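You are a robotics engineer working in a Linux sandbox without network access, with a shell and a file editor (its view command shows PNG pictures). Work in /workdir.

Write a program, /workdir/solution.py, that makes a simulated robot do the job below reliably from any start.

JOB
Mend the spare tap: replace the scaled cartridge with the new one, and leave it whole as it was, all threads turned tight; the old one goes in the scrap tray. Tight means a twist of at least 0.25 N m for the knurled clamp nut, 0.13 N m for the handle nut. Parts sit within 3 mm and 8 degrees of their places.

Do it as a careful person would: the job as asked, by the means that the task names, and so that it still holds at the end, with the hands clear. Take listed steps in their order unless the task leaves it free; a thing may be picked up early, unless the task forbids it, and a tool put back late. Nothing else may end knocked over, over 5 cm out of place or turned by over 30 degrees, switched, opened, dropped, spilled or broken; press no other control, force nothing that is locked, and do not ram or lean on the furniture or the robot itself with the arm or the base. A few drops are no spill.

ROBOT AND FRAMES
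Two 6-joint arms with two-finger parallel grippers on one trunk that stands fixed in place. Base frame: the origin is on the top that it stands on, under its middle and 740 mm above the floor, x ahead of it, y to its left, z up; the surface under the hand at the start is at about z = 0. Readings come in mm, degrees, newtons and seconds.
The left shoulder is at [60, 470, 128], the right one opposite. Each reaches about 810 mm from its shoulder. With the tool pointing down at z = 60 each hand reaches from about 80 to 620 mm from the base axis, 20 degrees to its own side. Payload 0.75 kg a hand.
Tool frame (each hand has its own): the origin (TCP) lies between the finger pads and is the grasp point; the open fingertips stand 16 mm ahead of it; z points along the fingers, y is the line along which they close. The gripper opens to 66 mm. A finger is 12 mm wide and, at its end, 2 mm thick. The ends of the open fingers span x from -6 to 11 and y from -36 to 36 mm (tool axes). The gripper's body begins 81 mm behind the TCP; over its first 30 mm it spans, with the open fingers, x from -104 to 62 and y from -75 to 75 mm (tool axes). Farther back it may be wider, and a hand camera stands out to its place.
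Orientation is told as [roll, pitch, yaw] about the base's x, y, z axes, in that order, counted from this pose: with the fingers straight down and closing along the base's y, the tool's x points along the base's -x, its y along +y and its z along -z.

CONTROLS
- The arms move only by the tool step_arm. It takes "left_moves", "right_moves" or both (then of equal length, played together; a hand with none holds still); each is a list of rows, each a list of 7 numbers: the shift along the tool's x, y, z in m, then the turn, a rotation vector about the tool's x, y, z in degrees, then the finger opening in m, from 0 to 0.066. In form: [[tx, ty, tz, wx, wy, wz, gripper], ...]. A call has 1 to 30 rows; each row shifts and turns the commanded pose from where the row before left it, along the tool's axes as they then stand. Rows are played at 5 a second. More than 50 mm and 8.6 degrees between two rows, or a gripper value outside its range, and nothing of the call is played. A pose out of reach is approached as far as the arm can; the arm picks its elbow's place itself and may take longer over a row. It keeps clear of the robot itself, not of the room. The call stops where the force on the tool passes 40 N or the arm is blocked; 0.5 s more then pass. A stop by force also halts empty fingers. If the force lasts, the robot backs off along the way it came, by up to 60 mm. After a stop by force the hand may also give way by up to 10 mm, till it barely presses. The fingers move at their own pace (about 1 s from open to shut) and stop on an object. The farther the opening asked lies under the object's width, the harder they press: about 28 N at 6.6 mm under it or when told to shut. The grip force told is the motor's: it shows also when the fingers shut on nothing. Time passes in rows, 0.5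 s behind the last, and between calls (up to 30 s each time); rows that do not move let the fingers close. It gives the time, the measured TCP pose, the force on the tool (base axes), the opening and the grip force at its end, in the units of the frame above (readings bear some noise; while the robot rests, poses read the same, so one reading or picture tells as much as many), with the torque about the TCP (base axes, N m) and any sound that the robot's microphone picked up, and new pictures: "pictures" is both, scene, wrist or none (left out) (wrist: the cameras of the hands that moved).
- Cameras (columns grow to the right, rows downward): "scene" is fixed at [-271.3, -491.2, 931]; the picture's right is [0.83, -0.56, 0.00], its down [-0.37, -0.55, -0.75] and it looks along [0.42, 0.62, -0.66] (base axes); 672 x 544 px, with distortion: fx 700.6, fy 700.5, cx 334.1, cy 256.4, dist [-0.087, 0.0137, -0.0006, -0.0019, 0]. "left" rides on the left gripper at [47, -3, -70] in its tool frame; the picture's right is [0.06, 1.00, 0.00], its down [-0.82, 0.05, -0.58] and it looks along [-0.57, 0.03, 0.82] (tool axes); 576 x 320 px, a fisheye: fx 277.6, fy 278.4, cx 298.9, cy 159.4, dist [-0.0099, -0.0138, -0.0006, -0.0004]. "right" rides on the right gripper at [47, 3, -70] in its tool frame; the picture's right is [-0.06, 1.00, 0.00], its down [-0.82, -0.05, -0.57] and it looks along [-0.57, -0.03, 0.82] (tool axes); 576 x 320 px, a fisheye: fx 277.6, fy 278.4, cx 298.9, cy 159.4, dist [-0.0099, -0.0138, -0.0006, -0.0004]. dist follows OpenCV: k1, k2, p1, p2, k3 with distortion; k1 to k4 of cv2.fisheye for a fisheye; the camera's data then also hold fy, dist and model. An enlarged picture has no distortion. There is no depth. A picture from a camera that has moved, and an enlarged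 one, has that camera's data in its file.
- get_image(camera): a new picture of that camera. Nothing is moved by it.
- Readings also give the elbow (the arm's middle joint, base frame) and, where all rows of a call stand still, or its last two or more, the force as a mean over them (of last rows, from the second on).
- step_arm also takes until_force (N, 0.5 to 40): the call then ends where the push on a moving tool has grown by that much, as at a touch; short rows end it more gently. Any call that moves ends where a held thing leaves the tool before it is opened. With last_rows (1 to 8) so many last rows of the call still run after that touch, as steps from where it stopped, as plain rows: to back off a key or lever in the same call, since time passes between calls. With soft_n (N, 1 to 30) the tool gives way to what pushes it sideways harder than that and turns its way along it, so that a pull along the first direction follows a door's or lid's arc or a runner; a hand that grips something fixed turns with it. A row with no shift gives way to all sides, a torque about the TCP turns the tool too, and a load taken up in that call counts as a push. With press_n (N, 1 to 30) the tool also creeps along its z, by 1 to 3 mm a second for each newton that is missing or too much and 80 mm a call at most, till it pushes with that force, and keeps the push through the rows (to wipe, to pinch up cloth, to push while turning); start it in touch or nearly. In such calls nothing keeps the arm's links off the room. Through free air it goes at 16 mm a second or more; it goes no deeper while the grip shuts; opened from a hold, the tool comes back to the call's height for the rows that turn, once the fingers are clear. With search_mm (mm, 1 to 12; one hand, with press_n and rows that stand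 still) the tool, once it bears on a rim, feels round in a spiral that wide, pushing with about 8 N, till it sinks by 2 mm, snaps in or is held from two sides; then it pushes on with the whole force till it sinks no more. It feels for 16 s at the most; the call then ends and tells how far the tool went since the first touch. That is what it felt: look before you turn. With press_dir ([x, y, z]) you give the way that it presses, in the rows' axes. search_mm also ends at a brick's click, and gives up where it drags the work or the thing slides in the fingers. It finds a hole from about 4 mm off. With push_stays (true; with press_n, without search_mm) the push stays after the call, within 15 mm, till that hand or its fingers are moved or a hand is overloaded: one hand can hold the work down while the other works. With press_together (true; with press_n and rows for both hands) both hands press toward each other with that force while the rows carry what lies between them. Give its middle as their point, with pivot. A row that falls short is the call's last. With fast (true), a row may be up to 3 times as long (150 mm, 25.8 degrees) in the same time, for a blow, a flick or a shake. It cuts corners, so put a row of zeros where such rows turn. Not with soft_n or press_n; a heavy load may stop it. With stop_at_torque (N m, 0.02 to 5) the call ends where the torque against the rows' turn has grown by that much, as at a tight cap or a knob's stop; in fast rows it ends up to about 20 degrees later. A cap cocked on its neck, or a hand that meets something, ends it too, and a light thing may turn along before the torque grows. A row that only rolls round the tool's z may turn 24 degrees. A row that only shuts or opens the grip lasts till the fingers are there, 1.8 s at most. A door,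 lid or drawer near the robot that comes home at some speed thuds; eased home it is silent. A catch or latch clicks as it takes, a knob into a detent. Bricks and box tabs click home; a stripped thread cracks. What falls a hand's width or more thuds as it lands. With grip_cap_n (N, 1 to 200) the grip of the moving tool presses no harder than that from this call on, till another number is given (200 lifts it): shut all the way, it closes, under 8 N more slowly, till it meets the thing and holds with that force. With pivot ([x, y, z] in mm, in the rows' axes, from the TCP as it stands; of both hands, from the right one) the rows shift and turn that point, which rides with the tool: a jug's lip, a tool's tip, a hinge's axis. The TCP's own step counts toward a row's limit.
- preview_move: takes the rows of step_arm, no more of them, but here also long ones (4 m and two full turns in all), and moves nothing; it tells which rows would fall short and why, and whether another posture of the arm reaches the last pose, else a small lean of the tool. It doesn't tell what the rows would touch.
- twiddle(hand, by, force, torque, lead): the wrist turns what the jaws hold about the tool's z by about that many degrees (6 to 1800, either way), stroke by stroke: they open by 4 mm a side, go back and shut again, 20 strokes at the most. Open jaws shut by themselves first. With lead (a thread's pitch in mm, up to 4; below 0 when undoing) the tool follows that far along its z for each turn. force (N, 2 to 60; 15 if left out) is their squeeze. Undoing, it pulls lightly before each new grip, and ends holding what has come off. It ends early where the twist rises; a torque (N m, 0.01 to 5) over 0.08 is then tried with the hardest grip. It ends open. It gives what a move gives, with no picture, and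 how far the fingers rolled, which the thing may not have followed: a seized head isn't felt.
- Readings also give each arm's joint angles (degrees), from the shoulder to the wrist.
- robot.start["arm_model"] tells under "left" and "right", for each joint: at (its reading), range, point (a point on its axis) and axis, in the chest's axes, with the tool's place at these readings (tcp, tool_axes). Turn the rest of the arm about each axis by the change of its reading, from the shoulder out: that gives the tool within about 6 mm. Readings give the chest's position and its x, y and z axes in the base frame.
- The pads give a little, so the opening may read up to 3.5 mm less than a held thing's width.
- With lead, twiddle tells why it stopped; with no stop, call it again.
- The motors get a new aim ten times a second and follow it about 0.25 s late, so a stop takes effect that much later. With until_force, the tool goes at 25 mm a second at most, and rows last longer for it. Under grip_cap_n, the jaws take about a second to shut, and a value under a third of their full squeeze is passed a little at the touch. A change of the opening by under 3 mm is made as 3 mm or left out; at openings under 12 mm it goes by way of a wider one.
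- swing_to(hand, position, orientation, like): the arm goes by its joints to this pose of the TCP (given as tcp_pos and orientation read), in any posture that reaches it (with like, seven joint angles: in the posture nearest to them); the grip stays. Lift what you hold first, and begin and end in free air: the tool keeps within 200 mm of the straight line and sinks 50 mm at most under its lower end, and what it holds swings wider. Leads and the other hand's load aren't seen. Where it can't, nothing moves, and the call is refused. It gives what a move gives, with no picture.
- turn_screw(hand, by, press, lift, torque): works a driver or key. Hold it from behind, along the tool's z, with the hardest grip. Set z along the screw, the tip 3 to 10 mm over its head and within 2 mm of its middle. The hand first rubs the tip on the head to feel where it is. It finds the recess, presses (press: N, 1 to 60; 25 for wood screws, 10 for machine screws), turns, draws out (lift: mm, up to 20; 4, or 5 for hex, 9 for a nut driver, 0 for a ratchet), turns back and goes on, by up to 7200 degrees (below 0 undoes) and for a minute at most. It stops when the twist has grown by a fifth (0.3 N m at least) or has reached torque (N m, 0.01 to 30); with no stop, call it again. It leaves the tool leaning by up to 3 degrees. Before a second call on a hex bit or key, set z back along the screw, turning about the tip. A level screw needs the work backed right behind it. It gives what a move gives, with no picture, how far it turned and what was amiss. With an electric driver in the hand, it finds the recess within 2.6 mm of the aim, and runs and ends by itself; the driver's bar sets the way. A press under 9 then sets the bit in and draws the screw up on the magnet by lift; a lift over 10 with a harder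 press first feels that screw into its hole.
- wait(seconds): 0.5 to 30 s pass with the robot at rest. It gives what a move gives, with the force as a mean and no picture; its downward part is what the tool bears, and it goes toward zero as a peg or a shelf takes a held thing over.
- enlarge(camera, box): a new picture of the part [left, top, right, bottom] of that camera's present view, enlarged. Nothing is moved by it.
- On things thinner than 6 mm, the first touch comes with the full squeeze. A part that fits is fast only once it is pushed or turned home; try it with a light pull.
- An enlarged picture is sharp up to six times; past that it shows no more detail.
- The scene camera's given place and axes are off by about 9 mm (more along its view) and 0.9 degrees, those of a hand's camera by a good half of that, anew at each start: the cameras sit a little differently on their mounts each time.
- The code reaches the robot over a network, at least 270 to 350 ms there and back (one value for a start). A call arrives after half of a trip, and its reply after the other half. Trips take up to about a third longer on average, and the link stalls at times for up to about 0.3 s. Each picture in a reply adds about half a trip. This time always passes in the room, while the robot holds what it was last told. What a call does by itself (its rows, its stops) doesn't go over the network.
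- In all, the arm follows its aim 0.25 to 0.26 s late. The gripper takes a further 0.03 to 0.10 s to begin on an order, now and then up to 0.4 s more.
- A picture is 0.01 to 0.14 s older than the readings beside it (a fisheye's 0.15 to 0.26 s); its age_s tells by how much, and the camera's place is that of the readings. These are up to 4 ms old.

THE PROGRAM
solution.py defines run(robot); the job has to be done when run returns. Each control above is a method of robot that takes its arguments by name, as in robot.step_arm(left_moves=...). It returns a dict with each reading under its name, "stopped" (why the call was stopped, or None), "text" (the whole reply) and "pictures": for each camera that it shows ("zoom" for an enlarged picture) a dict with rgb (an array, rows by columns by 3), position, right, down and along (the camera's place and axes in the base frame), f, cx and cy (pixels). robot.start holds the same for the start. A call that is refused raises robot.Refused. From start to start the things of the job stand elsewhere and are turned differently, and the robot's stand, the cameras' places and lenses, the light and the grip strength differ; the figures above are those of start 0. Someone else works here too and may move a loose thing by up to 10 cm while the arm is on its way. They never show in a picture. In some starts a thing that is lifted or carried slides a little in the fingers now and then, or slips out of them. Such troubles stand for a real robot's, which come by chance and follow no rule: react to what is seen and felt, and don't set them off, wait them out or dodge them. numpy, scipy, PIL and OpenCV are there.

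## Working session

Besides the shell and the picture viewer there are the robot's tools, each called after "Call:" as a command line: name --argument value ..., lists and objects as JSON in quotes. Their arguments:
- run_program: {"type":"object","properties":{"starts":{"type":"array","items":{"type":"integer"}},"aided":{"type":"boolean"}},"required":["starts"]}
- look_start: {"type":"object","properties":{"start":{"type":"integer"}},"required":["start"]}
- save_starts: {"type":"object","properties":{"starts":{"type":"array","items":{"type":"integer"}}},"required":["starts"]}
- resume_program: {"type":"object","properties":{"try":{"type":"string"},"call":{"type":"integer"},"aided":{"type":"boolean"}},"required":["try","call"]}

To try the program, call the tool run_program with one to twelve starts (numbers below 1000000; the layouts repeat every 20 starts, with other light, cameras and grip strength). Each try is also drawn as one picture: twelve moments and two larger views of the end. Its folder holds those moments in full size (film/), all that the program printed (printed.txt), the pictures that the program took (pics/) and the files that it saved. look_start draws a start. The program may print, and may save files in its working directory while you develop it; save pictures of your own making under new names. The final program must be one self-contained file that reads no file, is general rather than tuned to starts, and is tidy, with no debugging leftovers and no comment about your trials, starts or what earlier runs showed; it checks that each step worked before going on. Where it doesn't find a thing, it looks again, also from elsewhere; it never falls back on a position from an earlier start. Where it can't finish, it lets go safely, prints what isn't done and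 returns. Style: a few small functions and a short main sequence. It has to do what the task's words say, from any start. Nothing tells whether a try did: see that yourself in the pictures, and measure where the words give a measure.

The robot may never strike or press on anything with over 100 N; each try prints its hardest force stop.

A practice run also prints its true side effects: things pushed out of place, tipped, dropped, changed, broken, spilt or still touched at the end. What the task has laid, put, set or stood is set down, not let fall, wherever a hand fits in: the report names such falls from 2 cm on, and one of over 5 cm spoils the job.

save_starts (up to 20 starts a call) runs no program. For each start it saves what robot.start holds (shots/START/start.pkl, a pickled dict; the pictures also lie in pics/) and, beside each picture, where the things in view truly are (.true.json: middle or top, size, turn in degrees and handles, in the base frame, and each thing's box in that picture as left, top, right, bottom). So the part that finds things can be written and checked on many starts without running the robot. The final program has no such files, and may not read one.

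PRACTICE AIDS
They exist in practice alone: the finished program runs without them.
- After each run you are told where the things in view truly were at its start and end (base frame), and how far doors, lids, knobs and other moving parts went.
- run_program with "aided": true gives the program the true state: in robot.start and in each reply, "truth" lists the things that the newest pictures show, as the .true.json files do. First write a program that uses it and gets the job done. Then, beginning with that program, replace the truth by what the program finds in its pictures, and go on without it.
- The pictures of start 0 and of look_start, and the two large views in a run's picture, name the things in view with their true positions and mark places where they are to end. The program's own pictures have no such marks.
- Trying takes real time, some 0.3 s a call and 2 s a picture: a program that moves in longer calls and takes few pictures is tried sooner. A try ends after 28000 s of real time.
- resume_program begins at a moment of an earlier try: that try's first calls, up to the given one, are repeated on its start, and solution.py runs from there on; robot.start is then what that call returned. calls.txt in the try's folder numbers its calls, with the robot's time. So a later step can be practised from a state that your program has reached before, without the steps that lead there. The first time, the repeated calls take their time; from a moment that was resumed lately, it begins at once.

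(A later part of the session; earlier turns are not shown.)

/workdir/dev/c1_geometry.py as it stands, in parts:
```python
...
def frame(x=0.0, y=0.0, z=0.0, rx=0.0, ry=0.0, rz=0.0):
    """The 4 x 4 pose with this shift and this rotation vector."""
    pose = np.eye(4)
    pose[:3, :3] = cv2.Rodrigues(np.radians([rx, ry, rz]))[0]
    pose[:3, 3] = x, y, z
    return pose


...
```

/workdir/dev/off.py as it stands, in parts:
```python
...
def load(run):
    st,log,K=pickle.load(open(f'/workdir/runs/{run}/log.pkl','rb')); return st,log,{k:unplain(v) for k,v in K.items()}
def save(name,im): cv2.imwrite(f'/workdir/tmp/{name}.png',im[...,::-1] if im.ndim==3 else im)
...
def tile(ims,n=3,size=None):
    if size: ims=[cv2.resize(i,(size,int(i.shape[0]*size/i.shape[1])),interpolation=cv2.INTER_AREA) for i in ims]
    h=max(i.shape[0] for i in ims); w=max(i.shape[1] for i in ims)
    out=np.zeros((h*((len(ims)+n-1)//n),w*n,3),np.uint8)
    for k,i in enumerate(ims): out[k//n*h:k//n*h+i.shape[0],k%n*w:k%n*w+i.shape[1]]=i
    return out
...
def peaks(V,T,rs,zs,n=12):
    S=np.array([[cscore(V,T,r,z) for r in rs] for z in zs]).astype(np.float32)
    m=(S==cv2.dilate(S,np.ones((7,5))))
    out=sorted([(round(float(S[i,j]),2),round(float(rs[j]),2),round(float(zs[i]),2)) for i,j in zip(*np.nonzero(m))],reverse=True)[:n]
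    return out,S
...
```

View /workdir/tmp/a.png

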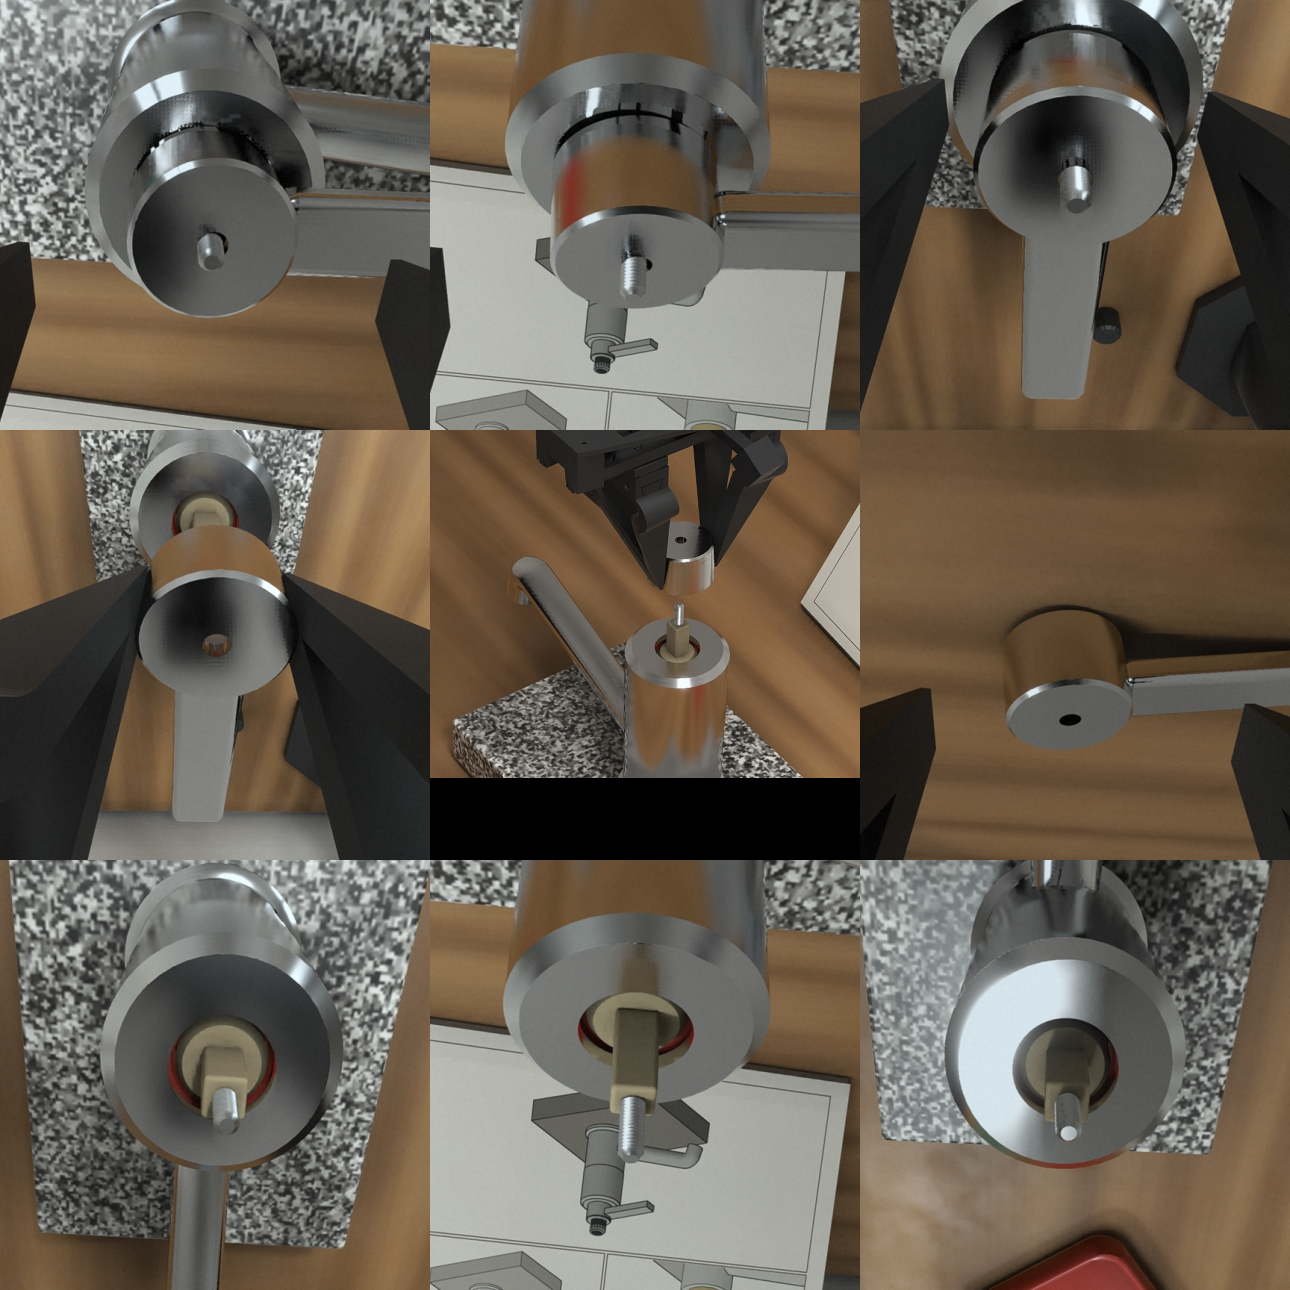

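```bash
cd /workdir; ls; wc -l dev/*.py; cat dev/c1_geometry.py dev/c2_arm.py
```

```text
dev
pics
runs
shots
solution.py
start0
tmp
   48 dev/base.py
  101 dev/c1_geometry.py
  149 dev/c2_arm.py
   68 dev/c3_edges.py
  117 dev/c4_slab.py
   48 dev/c5_cal.py
   89 dev/dbg.py
   22 dev/e1.py
   31 dev/e2.py
   26 dev/e3.py
   15 dev/e4.py
   23 dev/e5.py
   12 dev/e6.py
   14 dev/e7.py
   16 dev/e8.py
   55 dev/geo.py
   45 dev/off.py
   78 dev/sfm.py
    9 dev/show.py
  966 total
import cv2
import numpy as np
from numpy.linalg import inv, norm
from scipy.optimize import least_squares
from scipy.spatial.transform import Rotation


class Trouble(Exception):
    """A step did not work."""


# ---------------------------------------------------------------- geometry (mm, degrees)

DOWN = np.diag([-1.0, 1.0, -1.0, 1.0])


def frame(x=0.0, y=0.0, z=0.0, rx=0.0, ry=0.0, rz=0.0):
    """The 4 x 4 pose with this shift and this rotation vector."""
    pose = np.eye(4)
    pose[:3, :3] = cv2.Rodrigues(np.radians([rx, ry, rz]))[0]
    pose[:3, 3] = x, y, z
    return pose


def numbers(pose):
    """The shift and the rotation vector of a pose."""
    return np.r_[pose[:3, 3], Rotation.from_matrix(pose[:3, :3]).as_rotvec(degrees=True)]


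def from_axes(axes, origin):
    pose = np.eye(4)
    pose[:3, :3] = Rotation.from_matrix(np.array(axes, float).T).as_matrix()
    pose[:3, 3] = origin
    return pose


def apply(pose, points):
    return np.asarray(points, float) @ pose[:3, :3].T + pose[:3, 3]


def heading(pose):
    return np.degrees(np.arctan2(-pose[0, 1], pose[1, 1]))


def lean(pose):
    return np.degrees(np.arccos(min(1.0, abs(pose[2, 2]))))


def wrap(angle, period=360.0):
    return (angle + period / 2) % period - period / 2


def hanging(x, y, z, yaw=0.0):
    """The tool pose with the fingers straight down."""
    return frame(x, y, z, rz=yaw) @ DOWN


class View:
    """A picture with its lens and the pose of its camera."""

    def __init__(self, picture, pose=None, joints=None):
        self.rgb, self.lens, self.joints = picture["rgb"], picture, joints
        self.pose = from_axes([picture[k] for k in ("right", "down", "along")], picture["position"]) if pose is None else pose
        self.focal = np.array([picture["f"], picture.get("fy", picture["f"])])
        self.centre = np.array([picture["cx"], picture["cy"]])

    def project(self, points, pose=None):
        local = apply(inv(self.pose if pose is None else pose), points)
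        flat, depth = local[..., :2], local[..., 2:]
        if self.lens.get("model") == "fisheye":
            off = norm(flat, axis=-1, keepdims=True) + 1e-9
            angle = np.arctan2(off, depth)
            flat = flat / off * angle * np.polyval([*self.lens["dist"][::-1], 1], angle ** 2)
        else:
            flat = flat / np.maximum(depth, 1e-3)
            if "dist" in self.lens:
                flat = flat * np.polyval([*self.lens["dist"][1::-1], 1], np.minimum((flat ** 2).sum(-1, keepdims=True), 2))
        return flat * self.focal + self.centre

    def sights(self, pixels):
        """The directions of pixels in the camera's own axes."""
        flat = ((np.asarray(pixels, float) - self.centre) / self.focal).reshape(-1, 1, 2)
        if "dist" in self.lens:
            model = cv2.fisheye if self.lens["model"] == "fisheye" else cv2
            flat = model.undistortPoints(flat, np.eye(3), np.array(self.lens["dist"], float))
        return np.c_[flat[:, 0], np.ones(len(flat))]

    def on_level(self, pixels, z):
        return meet_level(self.pose, self.sights(pixels), z)

    def plan(self, corner, size, z, step):
        """The picture as a plan of the level z; rows run along y."""
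        x, y = np.meshgrid(corner[0] + step * np.arange(size[0]), corner[1] + step * np.arange(size[1]))
        pixels = self.project(np.dstack([x, y, np.full(x.shape, float(z))])).astype(np.float32)
        return cv2.remap(self.rgb, pixels[..., 0], pixels[..., 1], cv2.INTER_CUBIC)


def meet_level(camera, sights, z):
    rays = sights @ camera[:3, :3].T
    return camera[:3, 3] + rays * ((z - camera[2, 3]) / rays[:, 2:])


# ---------------------------------------------------------------- the arm

JOINTS = [0, 1, 3, 4, 5, 6]
SAG = np.array([0, -0.7, -1.1, 0, 0.55, 0])                # aim minus angle, under the arm's own weight
FRICTION = np.array([0.12, 0.36, 0.3, 0.08, 0.1, 0.15])  # how far a joint trails its aim
OPEN = 66.0


class Arm:
    """One arm, steered by its true pose: the readings, corrected by joint offsets that are found on the spot."""

    def __init__(self, robot, side):
        self.robot, self.side = robot, side
        model = robot.start["arm_model"][side]
        chest = from_axes(robot.start["chest axes"], robot.start["chest position"])
        self.home = np.array(model["at"])[JOINTS]
        self.limits = np.array(model["range"])[JOINTS]
        self.points = apply(chest, np.array(model["point"])[JOINTS])
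        self.axes = np.array(model["axis"])[JOINTS] @ chest[:3, :3].T
        self.axes /= norm(self.axes, axis=1, keepdims=True)
        self.tool = chest @ from_axes(model["tool_axes"], model["tcp"])
        self.offsets = np.zeros(6)
        self.opening = OPEN
        self.note(robot.start)
        self.aim = self.joints + SAG
        self.mount = inv(self.pose) @ View(robot.start["pictures"][side]).pose

    def forward(self, joints):
        """The tool pose at these joint angles, and its change per degree of each."""
        chain, points, axes = np.eye(4), [], []
        for point, axis, angle in zip(self.points, self.axes, joints - self.home):
            points.append(apply(chain, point))
            axes.append(chain[:3, :3] @ axis)
            turn = frame(0, 0, 0, *axis * angle)
            turn[:3, 3] = point - turn[:3, :3] @ point
            chain = chain @ turn
        pose = chain @ self.tool
        return pose, np.c_[np.radians(np.cross(axes, pose[:3, 3] - points)), axes].T

    def inverse(self, goal, joints):
        for _ in range(40):
            pose, slopes = self.forward(joints)
            miss = np.r_[goal[:3, 3] - pose[:3, 3], numbers(goal @ inv(pose))[3:]]
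            if norm(miss) < 0.005:
                return joints
            step = np.linalg.lstsq(slopes, miss, rcond=1e-4)[0]
            joints = joints + step / max(1.0, abs(step).max() / 25)
        raise Trouble("a pose is out of reach")

    def solve(self, goal):
        """The joint readings at which the tool truly has this pose."""
        seed = self.joints + self.offsets
        seed[5] += wrap(heading(goal) - heading(self.pose)) * -np.sign(self.forward(seed)[1][5, 5]) * -1
        joints = self.inverse(goal, seed) - self.offsets
        joints[5] = wrap(joints[5])
        if (joints < self.limits[:, 0] + 2).any() or (joints > self.limits[:, 1] - 2).any():
            raise Trouble("a pose is beyond a joint's range")
        return joints

    def note(self, reply):
        def get(name):
            return np.array(reply[f"{self.side}_{name}"], float)
        read = frame(*get("tcp_pos"))
        read[:3, :3] = Rotation.from_euler("xyz", get("orientation"), degrees=True).as_matrix()
        self.joints = self.inverse(read @ DOWN, get("joint angles")[JOINTS])
        self.width, self.squeeze = float(get("grip_width")), float(get("grip_force"))
        self.force, self.moment = get("contact_force"), get("moment")
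        self.reply = reply

    @property
    def pose(self):
        return self.forward(self.joints + self.offsets)[0]

    def camera(self, joints):
        return self.forward(joints + self.offsets)[0] @ self.mount

    def play(self, aims, rest=1, **options):
        """Runs through these joint aims, a row for each, and rests."""
        rows = []
        for aim in aims:
            step = numbers(inv(self.forward(self.aim)[0]) @ self.forward(aim)[0])
            rows.append([*(step[:3] / 1000).tolist(), *step[3:].tolist(), self.opening / 1000])
            self.aim = aim
        rows += [[0, 0, 0, 0, 0, 0, self.opening / 1000]] * rest
        for first in range(0, len(rows), 30):
            self.note(self.robot.step_arm(**{f"{self.side}_moves": rows[first:first + 30]}, **options))
            if self.reply["stopped"]:
                self.aim = self.joints + SAG
                return False
        return True

    def line(self, goal, pace):
        """Joint angles along the straight way to a pose, at most pace mm apart."""
        start, end = self.pose, self.solve(goal)
        turn = abs(end - self.joints)
        count = int(max(norm(goal[:3, 3] - start[:3, 3]) / pace, (turn[5] + turn[0] + turn[3] + abs((end - self.joints)[[1, 2, 4]].sum())) / 7.5)) + 1
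        way = []
        for share in np.arange(1, count + 1) / count:
            joints = self.joints + share * (end - self.joints) + self.offsets
            pose = self.forward(joints)[0]
            pose[:3, 3] = start[:3, 3] + share * (goal[:3, 3] - start[:3, 3])
            way.append(self.inverse(pose, joints) - self.offsets)
        return way

    def move(self, goal, pace=30.0, **options):
        """Goes to a pose through free air, with each joint's aim led by its friction."""
        lead, last, aims = self.aim - self.joints - SAG, self.joints, []
        for joints in self.line(goal, pace):
            moving = abs(joints - last) > 0.04
            lead = np.where(moving, FRICTION * np.sign(joints - last), lead)
            last = np.where(moving, joints, last)
            aims.append(joints + SAG + lead)
        if not self.play(aims, **options):
            raise Trouble(f"the arm was stopped: {self.reply['stopped']}")
        self.aim = self.joints + SAG + np.clip(self.aim - self.joints - SAG, -FRICTION, FRICTION)

    def settle(self, goal, within=0.35, ahead=10.0, pace=30.0, tries=24):
        """Goes to a pose, then shakes the sticking wrist loose till the point ahead of the TCP lies on the goal's axis."""
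        point = frame(z=ahead)
        self.move(goal, pace)
        for attempt in range(tries):
            miss = numbers(inv(goal @ point) @ self.pose @ point)
            rough = abs(miss[2]) > 1.0 or norm(miss[:2]) > 2.5 or norm(miss[3:5]) > 0.7 or abs(miss[5]) > 0.8
            if not rough and norm(miss[:2]) < within * (1 + attempt / 20):
                break
            if rough:
                self.move(goal, pace)
                continue
            slopes = np.array([numbers(inv(goal @ point) @ self.forward(self.joints + self.offsets + step)[0] @ point) - miss
                               for step in np.eye(6)[3:5]]).T
            step = np.r_[0, 0, 0, np.linalg.solve(slopes[:2], -miss[:2]), 0]
            step[abs(step) < 0.18 * within] = 0
            self.play([self.aim + 0.6 * step + 0.4 * np.sign(step), self.aim + 0.6 * step], rest=0)
        self.tries = attempt
        return miss

    def grip(self, opening, **options):
        self.opening = float(np.clip(opening, 0, OPEN))
        self.play([], rest=2, **options)

    def look(self):
        picture = self.robot.get_image(camera=self.side)["pictures"][self.side]
        return View(picture, self.camera(self.joints), self.joints)

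    def zoom(self, box):
        picture = self.robot.enlarge(camera=self.side, box=[int(round(edge)) for edge in box])["pictures"]["zoom"]
        return View(picture, self.camera(self.joints), self.joints)
```

```bash
cd /workdir; cat dev/c3_edges.py dev/c4_slab.py dev/c5_cal.py
```

```text
# ---------------------------------------------------------------- fitting outlines to pictures

def polyline(corners, spacing=0.7):
    """Short pieces (first point, second point) along a chain of corners."""
    pieces = []
    for a, b in zip(np.array(corners, float)[:-1], np.array(corners, float)[1:]):
        count = int(norm(b - a) / spacing) + 1
        points = a + (b - a) * (np.arange(count)[:, None] + 0.5) / count
        pieces.append(np.stack([points, points + (b - a) / norm(b - a) * 0.05], axis=1))
    return np.concatenate(pieces)


def sample(image, pixels):
    pixels = pixels.astype(np.float32)
    return cv2.remap(image, pixels[..., 0], pixels[..., 1], cv2.INTER_LINEAR, borderMode=cv2.BORDER_REPLICATE)


def across(view, pieces):
    """Where pieces of an outline lie in a picture, their normals there, and which of them are in it."""
    pixels = view.project(pieces)
    along = pixels[:, 1] - pixels[:, 0]
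    normals = along[:, ::-1] * [1, -1] / (norm(along, axis=1, keepdims=True) + 1e-9)
    inside = ((pixels[:, 0] > 3) & (pixels[:, 0] < np.array(view.rgb.shape[1::-1]) - 4)).all(axis=1)
    return pixels[:, 0], normals, inside


def tones(view):
    if not hasattr(view, "tones"):
        view.tones = cv2.GaussianBlur(np.log(view.rgb.astype(np.float32) + 12), (0, 0), 1.0)
    return view.tones


def nearest_edges(view, pieces, reach):
    """For each piece, the strongest edge within reach pixels: its place, its normal and a weight from 0 to 1."""
    pixels, normals, inside = across(view, pieces)
    steps = np.arange(-reach - 1, reach + 1.1, 0.5)
    line = pixels[:, None] + steps[:, None] * normals[:, None]
    side = normals[:, None, ::-1] * [1, -1]
    profile = sum(sample(tones(view), line + shift * side) for shift in (-1.5, 0, 1.5)) / 3
    slope = norm(profile[:, 2:] - profile[:, :-2], axis=2)
    left, mid, right = slope[:, :-2], slope[:, 1:-1], slope[:, 2:]
    peak = (mid >= left) & (mid > right)
    best = (np.minimum(mid, 0.15) * peak * np.exp(-0.5 * (steps[2:-2] / (0.7 * reach)) ** 2)).argmax(axis=1)
    left, mid, right, peak = (a[np.arange(len(best)), best] for a in (left, mid, right, peak))
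    shift = steps[2:-2][best] + np.clip(0.25 * (right - left) / (2 * mid - left - right + 1e-9), -0.5, 0.5)
    return pixels + shift[:, None] * normals, normals, inside * peak * np.clip((mid - 0.012) / 0.05, 0, 1)


def fit_edges(views, outline, guess, spread, reaches=(12, 6, 4, 2.5)):
    """Varies the numbers in guess till outline(numbers, view) lies on edges; gives them and the share that does."""
    guess = found = np.array(guess, float)
    for reach in reaches:
        edges = [nearest_edges(view, outline(found, view), reach) for view in views]

        def misses(values):
            return [((view.project(outline(values, view)[:, 0]) - pixels) * normals).sum(axis=1)
                    for view, (pixels, normals, _) in zip(views, edges)]
        weights = np.concatenate([edge[2] for edge in edges])
        for _ in range(4):
            miss = np.concatenate(misses(found))
            slopes = np.array([(np.concatenate(misses(found + step)) - miss) / 0.02 for step in 0.02 * np.eye(len(found))]).T
            trust = weights / (1 + (miss / (0.3 * reach)) ** 2) ** 2 / 8
            prior = np.diag(1 / np.array(spread, float) ** 2)
            found = found - np.linalg.solve(slopes.T @ (trust[:, None] * slopes) + prior,
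                                            slopes.T @ (trust * miss) + prior @ (found - guess))
    return found, np.mean(weights * (abs(np.concatenate(misses(found))) < 1.2))


# ---------------------------------------------------------------- the granite slab as a calibration target

SLAB_TOP = 30.0
PLAN_STEP, PLAN_SIZE, PATCH = 0.5, 600, 14


class Slab:
    """The speckles of the tap's slab: they calibrate the arm and tell where the hand camera is."""

    def __init__(self, middle):
        self.corner = np.array(middle[:2]) - PLAN_STEP * PLAN_SIZE / 2
        self.height = SLAB_TOP
        self.patches = {}

    def grain(self, view):
        """A plan of the slab's level with even contrast, and where it shows speckles."""
        plan = view.plan(self.corner, (PLAN_SIZE, PLAN_SIZE), self.height, PLAN_STEP)
        grey = np.log(cv2.cvtColor(plan, cv2.COLOR_RGB2GRAY).astype(np.float32) + 15)
        detail = cv2.GaussianBlur(grey, (0, 0), 1) - cv2.GaussianBlur(grey, (0, 0), 5)
        busy = cv2.blur((abs(detail) > 0.035).astype(np.float32), (2 * PATCH + 1,) * 2)
        whole = cv2.erode(plan.max(axis=2), np.ones((2 * PATCH + 9,) * 2)) > 0
        return detail / np.sqrt(cv2.GaussianBlur(detail ** 2, (0, 0), 8) + 1e-3), (busy > 0.55) & whole

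    def cut(self, view, spacing):
        grain, speckled = self.grain(view)
        spots = range(60, PLAN_SIZE - 60, spacing)
        return {(x, y): grain[y - PATCH:y + PATCH + 1, x - PATCH:x + PATCH + 1] for x in spots for y in spots if speckled[y, x]}

    def points(self, cells):
        cells = np.array(cells, float).reshape(-1, 2)
        return np.c_[self.corner + PLAN_STEP * cells, np.full(len(cells), self.height)]

    @staticmethod
    def match(patches, grain, reach):
        """The cells of the patches that are found in a plan, where they are found, and how well."""
        cells, places, scores = [], [], []
        for (x, y), patch in patches.items():
            half = PATCH + reach
            score = cv2.matchTemplate(grain[y - half:y + half + 1, x - half:x + half + 1], patch, cv2.TM_CCOEFF_NORMED)
            row, column = np.unravel_index(score.argmax(), score.shape)
            if score[row, column] > 0.72 and 0 < min(row, column) and max(row, column) < 2 * reach:
                peaks = score[row, column - 1:column + 2], score[row - 1:row + 2, column]
                fine = [(c - a) / (4 * b - 2 * a - 2 * c + 1e-9) for a, b, c in peaks]
                cells.append((x, y))
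                places.append((x + column - reach + fine[0], y + row - reach + fine[1]))
                scores.append(score[row, column])
        return cells, places, scores

    def pairs(self, views, reach, spacing):
        grains = [self.grain(view)[0] for view in views]
        for i, view in enumerate(views):
            patches = self.cut(view, spacing)
            for k in range(i + 1, len(views)):
                cells, places, _ = self.match(patches, grains[k], reach)
                if len(cells) >= 8:
                    yield (i, view.sights(view.project(self.points(cells))),
                           k, views[k].sights(views[k].project(self.points(places))))

    def calibrate(self, arm, views):
        """Finds the joint offsets and the camera mount with which all views show the speckles in the same places."""
        mount, spread = arm.mount, np.r_[0.3, 0.3, 6, 6, 6, 3, 3, 0.7, 0.7, 5, np.tile([0.25] * 3 + [0.06] * 3, len(views))]
        found = np.zeros(len(spread))

        def cameras(values):
            arm.offsets = np.r_[0, values[:5]]
            arm.mount = frame(*values[5:7], 0, *values[7:9]) @ mount
            self.height = SLAB_TOP + values[9]
            return [arm.camera(view.joints) @ frame(*play) for view, play in zip(views, values[10:].reshape(-1, 6))]

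        def misses(values):
            poses = cameras(values)
            return np.concatenate([(meet_level(poses[i], a, self.height) - meet_level(poses[k], b, self.height))[:, :2]
                                   for i, a, k, b in pairs])
        for reach, spacing, scales in ((44, 28, (10, 3, 1, 0.5)), (8, 14, (0.5, 0.2, 0.1))):
            pairs = list(self.pairs(views, reach, spacing))
            if len(pairs) < len(views):
                raise Trouble("too few views show the tap's slab")
            for scale in scales:
                miss = misses(found)
                trust = np.repeat(1 / (1 + (norm(miss, axis=1) / scale) ** 2) ** 2, 2) / max(scale, 0.2) ** 2
                slopes = np.array([(misses(found + step) - miss).ravel() / 0.01 for step in 0.01 * np.eye(len(found))]).T
                found = found - np.linalg.solve(slopes.T @ (trust[:, None] * slopes) + np.diag(spread ** -2.0),
                                                slopes.T @ (trust * miss.ravel()) + found / spread ** 2)
            for view, pose in zip(views, cameras(found)):
                view.pose = pose
        self.found, self.miss = found, misses(found)
        if np.median(norm(self.miss, axis=1)) > 0.25:
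            raise Trouble("the arm could not be calibrated")
        self.keep(views)

    def keep(self, views):
        """Keeps, for each cell, the patch that the other views confirm best."""
        grains, best = [self.grain(view)[0] for view in views], {}
        for i, view in enumerate(views):
            patches, support = self.cut(view, 12), {}
            for grain in grains[:i] + grains[i + 1:]:
                for cell, _, score in zip(*self.match(patches, grain, 2)):
                    support[cell] = support.get(cell, 0) + (score - 0.7) ** 2
            for cell, score in support.items():
                if score > best.get(cell, 0.03):
                    best[cell], self.patches[cell] = score, patches[cell]

    def locate(self, view):
        """The pose of a view's camera as the speckles tell it, or None."""
        view = View(view.lens, view.pose)
        for reach in (24, 4):
            cells, places, _ = self.match(self.patches, self.grain(view)[0], reach)
            if len(cells) < 25:
                return None
            points, pixels, guess = self.points(cells), view.project(self.points(places)), view.pose
            fit = least_squares(lambda step: (view.project(points, guess @ frame(*step)) - pixels).ravel(),
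                                np.zeros(6), loss="soft_l1", f_scale=0.1)
            view.pose = guess @ frame(*fit.x)
        self.count = len(cells)
        return view.pose if np.median(abs(fit.fun)) < 0.3 else None


FINGER = ([(12.42, 11.46, -5), (8.29, 1.94, 16)], [(8.29, -0.11, 16), (-1.65, -0.11, 16), (-12.56, 2.96, -15)])


def best_guess(view, outline, guesses):
    """Of many guesses, those whose outlines lie best along the picture's edges come first."""
    smooth = cv2.GaussianBlur(tones(view), (0, 0), 1.0)
    gx, gy = cv2.Sobel(smooth, -1, 1, 0) / 8, cv2.Sobel(smooth, -1, 0, 1) / 8
    xx, yy, xy = (gx * gx).sum(axis=2), (gy * gy).sum(axis=2), (gx * gy).sum(axis=2)
    field = np.dstack([xx - yy, 2 * xy]) / (xx + yy + 0.012 ** 2)[..., None]
    scores = []
    for guess in guesses:
        pixels, normals, inside = across(view, outline(guess, view))
        doubled = np.c_[normals[:, 0] ** 2 - normals[:, 1] ** 2, 2 * normals[:, 0] * normals[:, 1]]
        scores.append(np.mean((sample(field, pixels[None])[0] * doubled).sum(axis=1) * inside))
    return np.array(guesses)[np.argsort(scores)[::-1]]


def fit_mount(arm):
    """Corrects the camera's mount by the outline of the open fingers."""
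    view = arm.zoom([175, 55, 435, 315])
    view.pose = arm.mount
    finger = np.concatenate([polyline(chain) for chain in FINGER]) + [0, arm.width / 2, 0]
    fingers = np.concatenate([finger, finger * [1, -1, 1]])

    def outline(values, _):
        return apply(frame(*values), fingers)
    steps = np.arange(-10, 10.1, 1.0)
    guesses = best_guess(view, outline, [(x, y, z, 0, 0, 0) for x in steps for y in steps for z in steps[::2]])
    fits = [fit_edges([view], outline, guess, [4, 4, 4, 0.3, 0.3, 0.6]) for guess in guesses[:4]]
    found, share = max(fits, key=lambda fit: fit[1])
    print('mount', found, share)
    if share > 0.6:
        arm.mount = inv(frame(*found)) @ arm.mount
    return share > 0.6


def calibrate(arm, middle):
    views = []
    for yaw, height, pitch in ((0, 290, 0), (50, 245, 12), (100, 285, -8), (75, 240, 0), (20, 240, -10),
                               (-20, 250, 15), (-60, 290, 5), (-100, 245, 0), (-130, 270, 12)):
        back = 40 - np.tan(np.radians(pitch)) * (height - 60)
        arm.move(hanging(*middle[:2], height, yaw) @ frame(x=back, ry=pitch), rest=2)
        views.append(arm.look())
    slab = Slab(middle)
    slab.calibrate(arm, views)
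    return slab, views
```

```bash
cd /workdir; cat dev/dbg.py dev/mk.sh dev/out.sh dev/show.py dev/off.py dev/e8.py
```

```text
import pickle, sys, traceback
np.set_printoptions(precision=2, suppress=True, linewidth=160)
KEEP={}
class Spy:
    def __init__(s,robot): s.r=robot; s.start=robot.start; s.Refused=robot.Refused; s.n=0; s.log=[]; s.verbose=True
    def __getattr__(s,name):
        f=getattr(s.r,name)
        def g(**k):
            r=f(**k); s.n+=1
            s.log.append((name,k,{a:b for a,b in r.items() if a!='pictures'}))
            extra=[l for l in r['text'].split('\n') if l and not l.startswith(('t:','left_','right_','chest','pictures')) and 'joints allow' not in l and 'of its own' not in l and l!='taken']
            if extra and s.verbose: print('  #',s.n,name,extra)
            return r
        return g
def state(a,tag,ref=None):
    p=a.pose if ref is None else inv(ref)@a.pose
    print(tag,'n',a.robot.n,'t',a.reply.get('t'),'p',p[:3,3],'tilt',numbers(frame(rz=-heading(p))@p@DOWN)[3:5],'yaw %.1f'%heading(p),'F',a.force,'M',a.moment,'w',a.width,a.squeeze,'lag',a.aim-a.joints-SAG)
def truth(r,name):
    for t in r.get('truth',[]):
        if t['name']==name: return t
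def run(robot):
    sys.stdout=open('out.txt','w'); spy=Spy(robot)
    try: main(spy)
    except Exception: traceback.print_exc(file=sys.stdout)
    finally:
        pickle.dump((robot.start,spy.log,{k:plain(v) for k,v in KEEP.items()}),open('log.pkl','wb')); sys.stdout.close(); sys.stdout=sys.__stdout__
def plain(v):
    if isinstance(v,View): return ('View',v.lens,v.pose,v.joints)
    if isinstance(v,list): return [plain(x) for x in v]
    return v
def keep_state(a,slab,**more):
    pickle.dump(dict(arm={k:v for k,v in a.__dict__.items() if k not in('robot','reply')},slab=slab.__dict__,more=more),open('state.pkl','wb'))
def restore(robot,run):
    S=pickle.load(open(f'/workdir/runs/{run}/state.pkl','rb'))
    a=Arm.__new__(Arm); a.__dict__.update(S['arm']); a.robot=robot
    a.note(robot.wait(seconds=0.5))
    slab=Slab.__new__(Slab); slab.__dict__.update(S['slab'])
    return a,slab,S['more']
def zoom_at(a,p,r):
    v=View(a.robot.lens,a.camera(a.joints)); c=v.project(p); h=max(48,r/norm(p-v.pose[:3,3])*278)
    return a.zoom([max(0,c[0]-h),max(0,c[1]-h),min(576,c[0]+h),min(320,c[1]+h)])
def roll(a,deg,rise=0.,step=20.,**k):
    n=int(abs(deg)/step)+1
    rows=[[0,0,-rise/n/1000,0,0,-deg/n,a.opening/1000]]*n+[[0]*6+[a.opening/1000]]
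    a.note(a.robot.step_arm(left_moves=rows,**k)); 
    a.aim=a.aim+np.linalg.solve(a.forward(a.joints)[1],[0,0,rise,0,0,0])+[0,0,0,0,0,deg]
    if a.reply['stopped']: a.aim=a.joints+SAG; print('stopped',a.reply['stopped'])
def nudge(a,dz,dx=0,dy=0,**k):
    return a.play([a.aim+np.linalg.solve(a.forward(a.joints)[1],[dx,dy,dz,0,0,0])],**k)
def snap(a,slab,name,p,r):
    v=a.look(); q=slab.locate(v)
    if q is not None: print('  locate',name,slab.count,numbers(inv(a.pose)@q@inv(a.mount)))
    z=zoom_at(a,np.array(p,float),r)
    if q is not None: z.pose=q
    KEEP.setdefault(name,[]).append(z); KEEP.setdefault(name+'_w',[]).append(v)
def side(a,name,p,r=45):
    s=View(a.robot.scene); c=s.project(np.array(p,float)+[-10,-5,0]); h=r
    KEEP.setdefault(name,[]).append(View(a.robot.enlarge(camera='scene',box=[int(c[0]-h),int(c[1]-h),int(c[0]+h),int(c[1]+h)])['pictures']['zoom']))
def setup(robot,run):
    st=pickle.load(open('/workdir/shots/0/start.pkl','rb')); robot.lens=st['pictures']['left']; robot.scene=st['pictures']['scene']
    return restore(robot,run)
def tell(a,*names):
    for t in a.robot.get_image(camera='scene').get('truth',[]):
        if any(n in t['name'] for n in names): print('   truth',{k:v for k,v in t.items() if k!='box'})
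def relocate(a,slab,T0):
    v=a.look(); q=slab.locate(v)
    if q is None: print('no slab'); return None
    T=v.pose@inv(q)@T0; print('  tap at',numbers(T),slab.count); return T
def survey(a,slab,T0,name,ztop,r=40,views=((90,0),(0,0),(0,30),(-90,0),(-60,25))):
    for yaw,pitch in views:
        a.move(T0@hanging(0,0,ztop+45,yaw)@frame(x=10+pitch*1.6,ry=-pitch),rest=2)
        snap(a,slab,name,T0[:3,3]+[0,0,ztop-18],r)
def lower(a,goal,depth,force=6):
    a.settle(frame(z=6)@goal,within=1)
    z0=a.pose[2,3]
    for k in range(int(depth/1.5)):
        nudge(a,-1.5,rest=2)
        print('   lower z %.1f cmd %.1f'%(a.pose[2,3],z0-1.5*(k+1)),a.force)
        if a.force[2]>force+3: break
def park(a,x,y,ztcp,yaw,zs=230,w=None):
    a.move(hanging(*a.pose[:2,3],max(zs,a.pose[2,3]),heading(a.pose)),pace=10)
    a.move(hanging(x,y,zs,yaw)); a.move(hanging(x,y,ztcp+25,yaw))
    lower(a,hanging(x,y,ztcp,yaw),14); state(a,'down'); p=a.pose
    a.grip(w or min(66,a.width+14)); a.move(frame(z=50)@p,pace=10)
def partviews(a,name,x,y,ztop,r=40):
    for yaw,pitch in ((0,0),(0,30),(-80,10),(80,10)):
        a.move(hanging(x,y,ztop+50,yaw)@frame(x=10+pitch*1.6,ry=-pitch),rest=2)
        KEEP.setdefault(name,[]).append(zoom_at(a,np.array([x,y,ztop/2]),r))
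#!/bin/sh
cd /workdir; cat dev/c[0-9]_*.py dev/dbg.py dev/$1.py > solution.py
#!/bin/sh
cd /workdir; d=$(ls -d runs/*/ | tail -1); echo $d $(wc -l < ${d}calls.txt) calls; cat ${d}out.txt
exec(open('/workdir/dev/off.py').read())
run=sorted(os.listdir('/workdir/runs'))[-1]
st,log,K=load(run)
ims=[]
for k in sys.argv[1].split(','):
    if ':' in k:
        k,i=k.split(':',1); ims+=[K[k][int(j)].rgb for j in i.split('/')]
    else: ims+=[v.rgb for v in K[k]]
save('a',tile(ims,int(sys.argv[2]) if len(sys.argv)>2 else 3,int(sys.argv[3]) if len(sys.argv)>3 else 450))
import sys,pickle,glob,os
ns={}
src=''.join(open(f).read() for f in sorted(glob.glob('/workdir/dev/c[0-9]_*.py')))
exec(compile(src,'core','exec'),globals())
np.set_printoptions(precision=2, suppress=True, linewidth=160)
def unplain(v):
    if isinstance(v,tuple) and len(v)==4 and isinstance(v[0],str) and v[0]=='View': return View(v[1],v[2],v[3])
    if isinstance(v,list): return [unplain(x) for x in v]
    return v
def load(run):
    st,log,K=pickle.load(open(f'/workdir/runs/{run}/log.pkl','rb')); return st,log,{k:unplain(v) for k,v in K.items()}
def save(name,im): cv2.imwrite(f'/workdir/tmp/{name}.png',im[...,::-1] if im.ndim==3 else im)
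class Fake:
    def __init__(s,st): s.start=st
def tile(ims,n=3,size=None):
    if size: ims=[cv2.resize(i,(size,int(i.shape[0]*size/i.shape[1])),interpolation=cv2.INTER_AREA) for i in ims]
    h=max(i.shape[0] for i in ims); w=max(i.shape[1] for i in ims)
    out=np.zeros((h*((len(ims)+n-1)//n),w*n,3),np.uint8)
    for k,i in enumerate(ims): out[k//n*h:k//n*h+i.shape[0],k%n*w:k%n*w+i.shape[1]]=i
    return out
def field(v):
    if not hasattr(v,'fld'):
        s=tones(v); gx,gy=cv2.Sobel(s,-1,1,0)/8,cv2.Sobel(s,-1,0,1)/8
        xx,yy,xy=(gx*gx).sum(2),(gy*gy).sum(2),(gx*gy).sum(2)
        v.fld=np.dstack([xx-yy,2*xy])/(xx+yy+0.02**2)[...,None]
    return v.fld
def circ(r,z,n=90):
    t=np.linspace(0,2*np.pi,n,endpoint=False)[:,None]+[0,0.002]
    return np.dstack([r*np.cos(t),r*np.sin(t),np.full(t.shape,float(z))])
def cscore(V,T,r,z):
    s=0
    for v in V:
        p,n,ins=across(v,apply(T,circ(r,z))); d=np.c_[n[:,0]**2-n[:,1]**2,2*n[:,0]*n[:,1]]
        s+=np.mean((sample(field(v),p[None])[0]*d).sum(1)*ins)
    return s/len(V)
def peaks(V,T,rs,zs,n=12):
    S=np.array([[cscore(V,T,r,z) for r in rs] for z in zs]).astype(np.float32)
    m=(S==cv2.dilate(S,np.ones((7,5))))
    out=sorted([(round(float(S[i,j]),2),round(float(rs[j]),2),round(float(zs[i]),2)) for i,j in zip(*np.nonzero(m))],reverse=True)[:n]
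    return out,S
def draw(v,pieces,col=(0,255,0),im=None):
    im=v.rgb.copy() if im is None else im
    for p in v.project(pieces[:,0]):
        if abs(p).max()<5000: im[max(0,int(round(p[1]))):int(round(p[1]))+1,max(0,int(round(p[0]))):int(round(p[0]))+1]=col; cv2.circle(im,tuple(int(round(c)) for c in p),1,col,-1)
    return im
def main(robot):
    a,slab,more=setup(robot,'008_start0'); T0=more['T']
    park(a,230,455,19,0); tell(a,'nut')
    a.move(hanging(230,455,240,0)); a.grip(50)
    survey(a,slab,T0,'A',175)
    a.move(T0@hanging(0,0,215,0)); a.move(T0@hanging(0,0,215,90))
    T=relocate(a,slab,T0)
    print(a.settle(T@hanging(0,0,163,90),pace=10),a.tries); state(a,'at',T); snap(a,slab,'H',T[:3,3]+[0,10,160],35)
    a.grip(0); state(a,'grip',T)
    for k in range(8): nudge(a,2,rest=2); state(a,'lift',T)
    a.move(T@hanging(0,0,215,90),pace=8); snap(a,slab,'H',T[:3,3]+[0,10,200],45); side(a,'S',T[:3,3]+[0,20,185],55); tell(a,'handle')
    park(a,370,440,20,90); tell(a,'handle')
    partviews(a,'P',370,440,22,50)
    a.move(hanging(370,440,240,0)); a.grip(66)
    survey(a,slab,T0,'B',175)
    keep_state(a,slab,T=T0)
```

```bash
cd /workdir; ls runs; cat > tmp/p.py <<'E'
exec(open('/workdir/dev/off.py').read())
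st,log,K=load('012_start0')
save('a',tile([v.rgb for v in K['B']]+[K['A'][1].rgb],3,500))
T=frame(280.17,208.29,0)
print(peaks(K['B'],T,np.arange(2,30,0.25),np.arange(120,176,0.5),20)[0])
E
python3 tmp/p.py
```

```text
002_start1
003_start0
004_start0
005_start0
005_start1
005_start2
006_start0
007_start0
008_start0
009_start0
010_start0
011_start0
012_start0
[(0.68, 23.75, 143.0), (0.66, 11.75, 143.0), (0.59, 9.0, 140.5), (0.54, 27.25, 139.5), (0.37, 2.25, 160.0), (0.32, 4.5, 139.5), (0.29, 4.25, 161.0), (0.29, 2.5, 172.0), (0.27, 8.0, 131.0), (0.27, 3.5, 160.5), (0.24, 2.0, 157.0), (0.23, 2.0, 174.0), (0.22, 5.25, 136.5), (0.2, 6.0, 127.0), (0.19, 4.25, 135.0), (0.18, 15.0, 161.0), (0.18, 9.0, 151.5), (0.17, 12.75, 165.0), (0.16, 21.0, 151.5), (0.16, 4.5, 127.5)]
```

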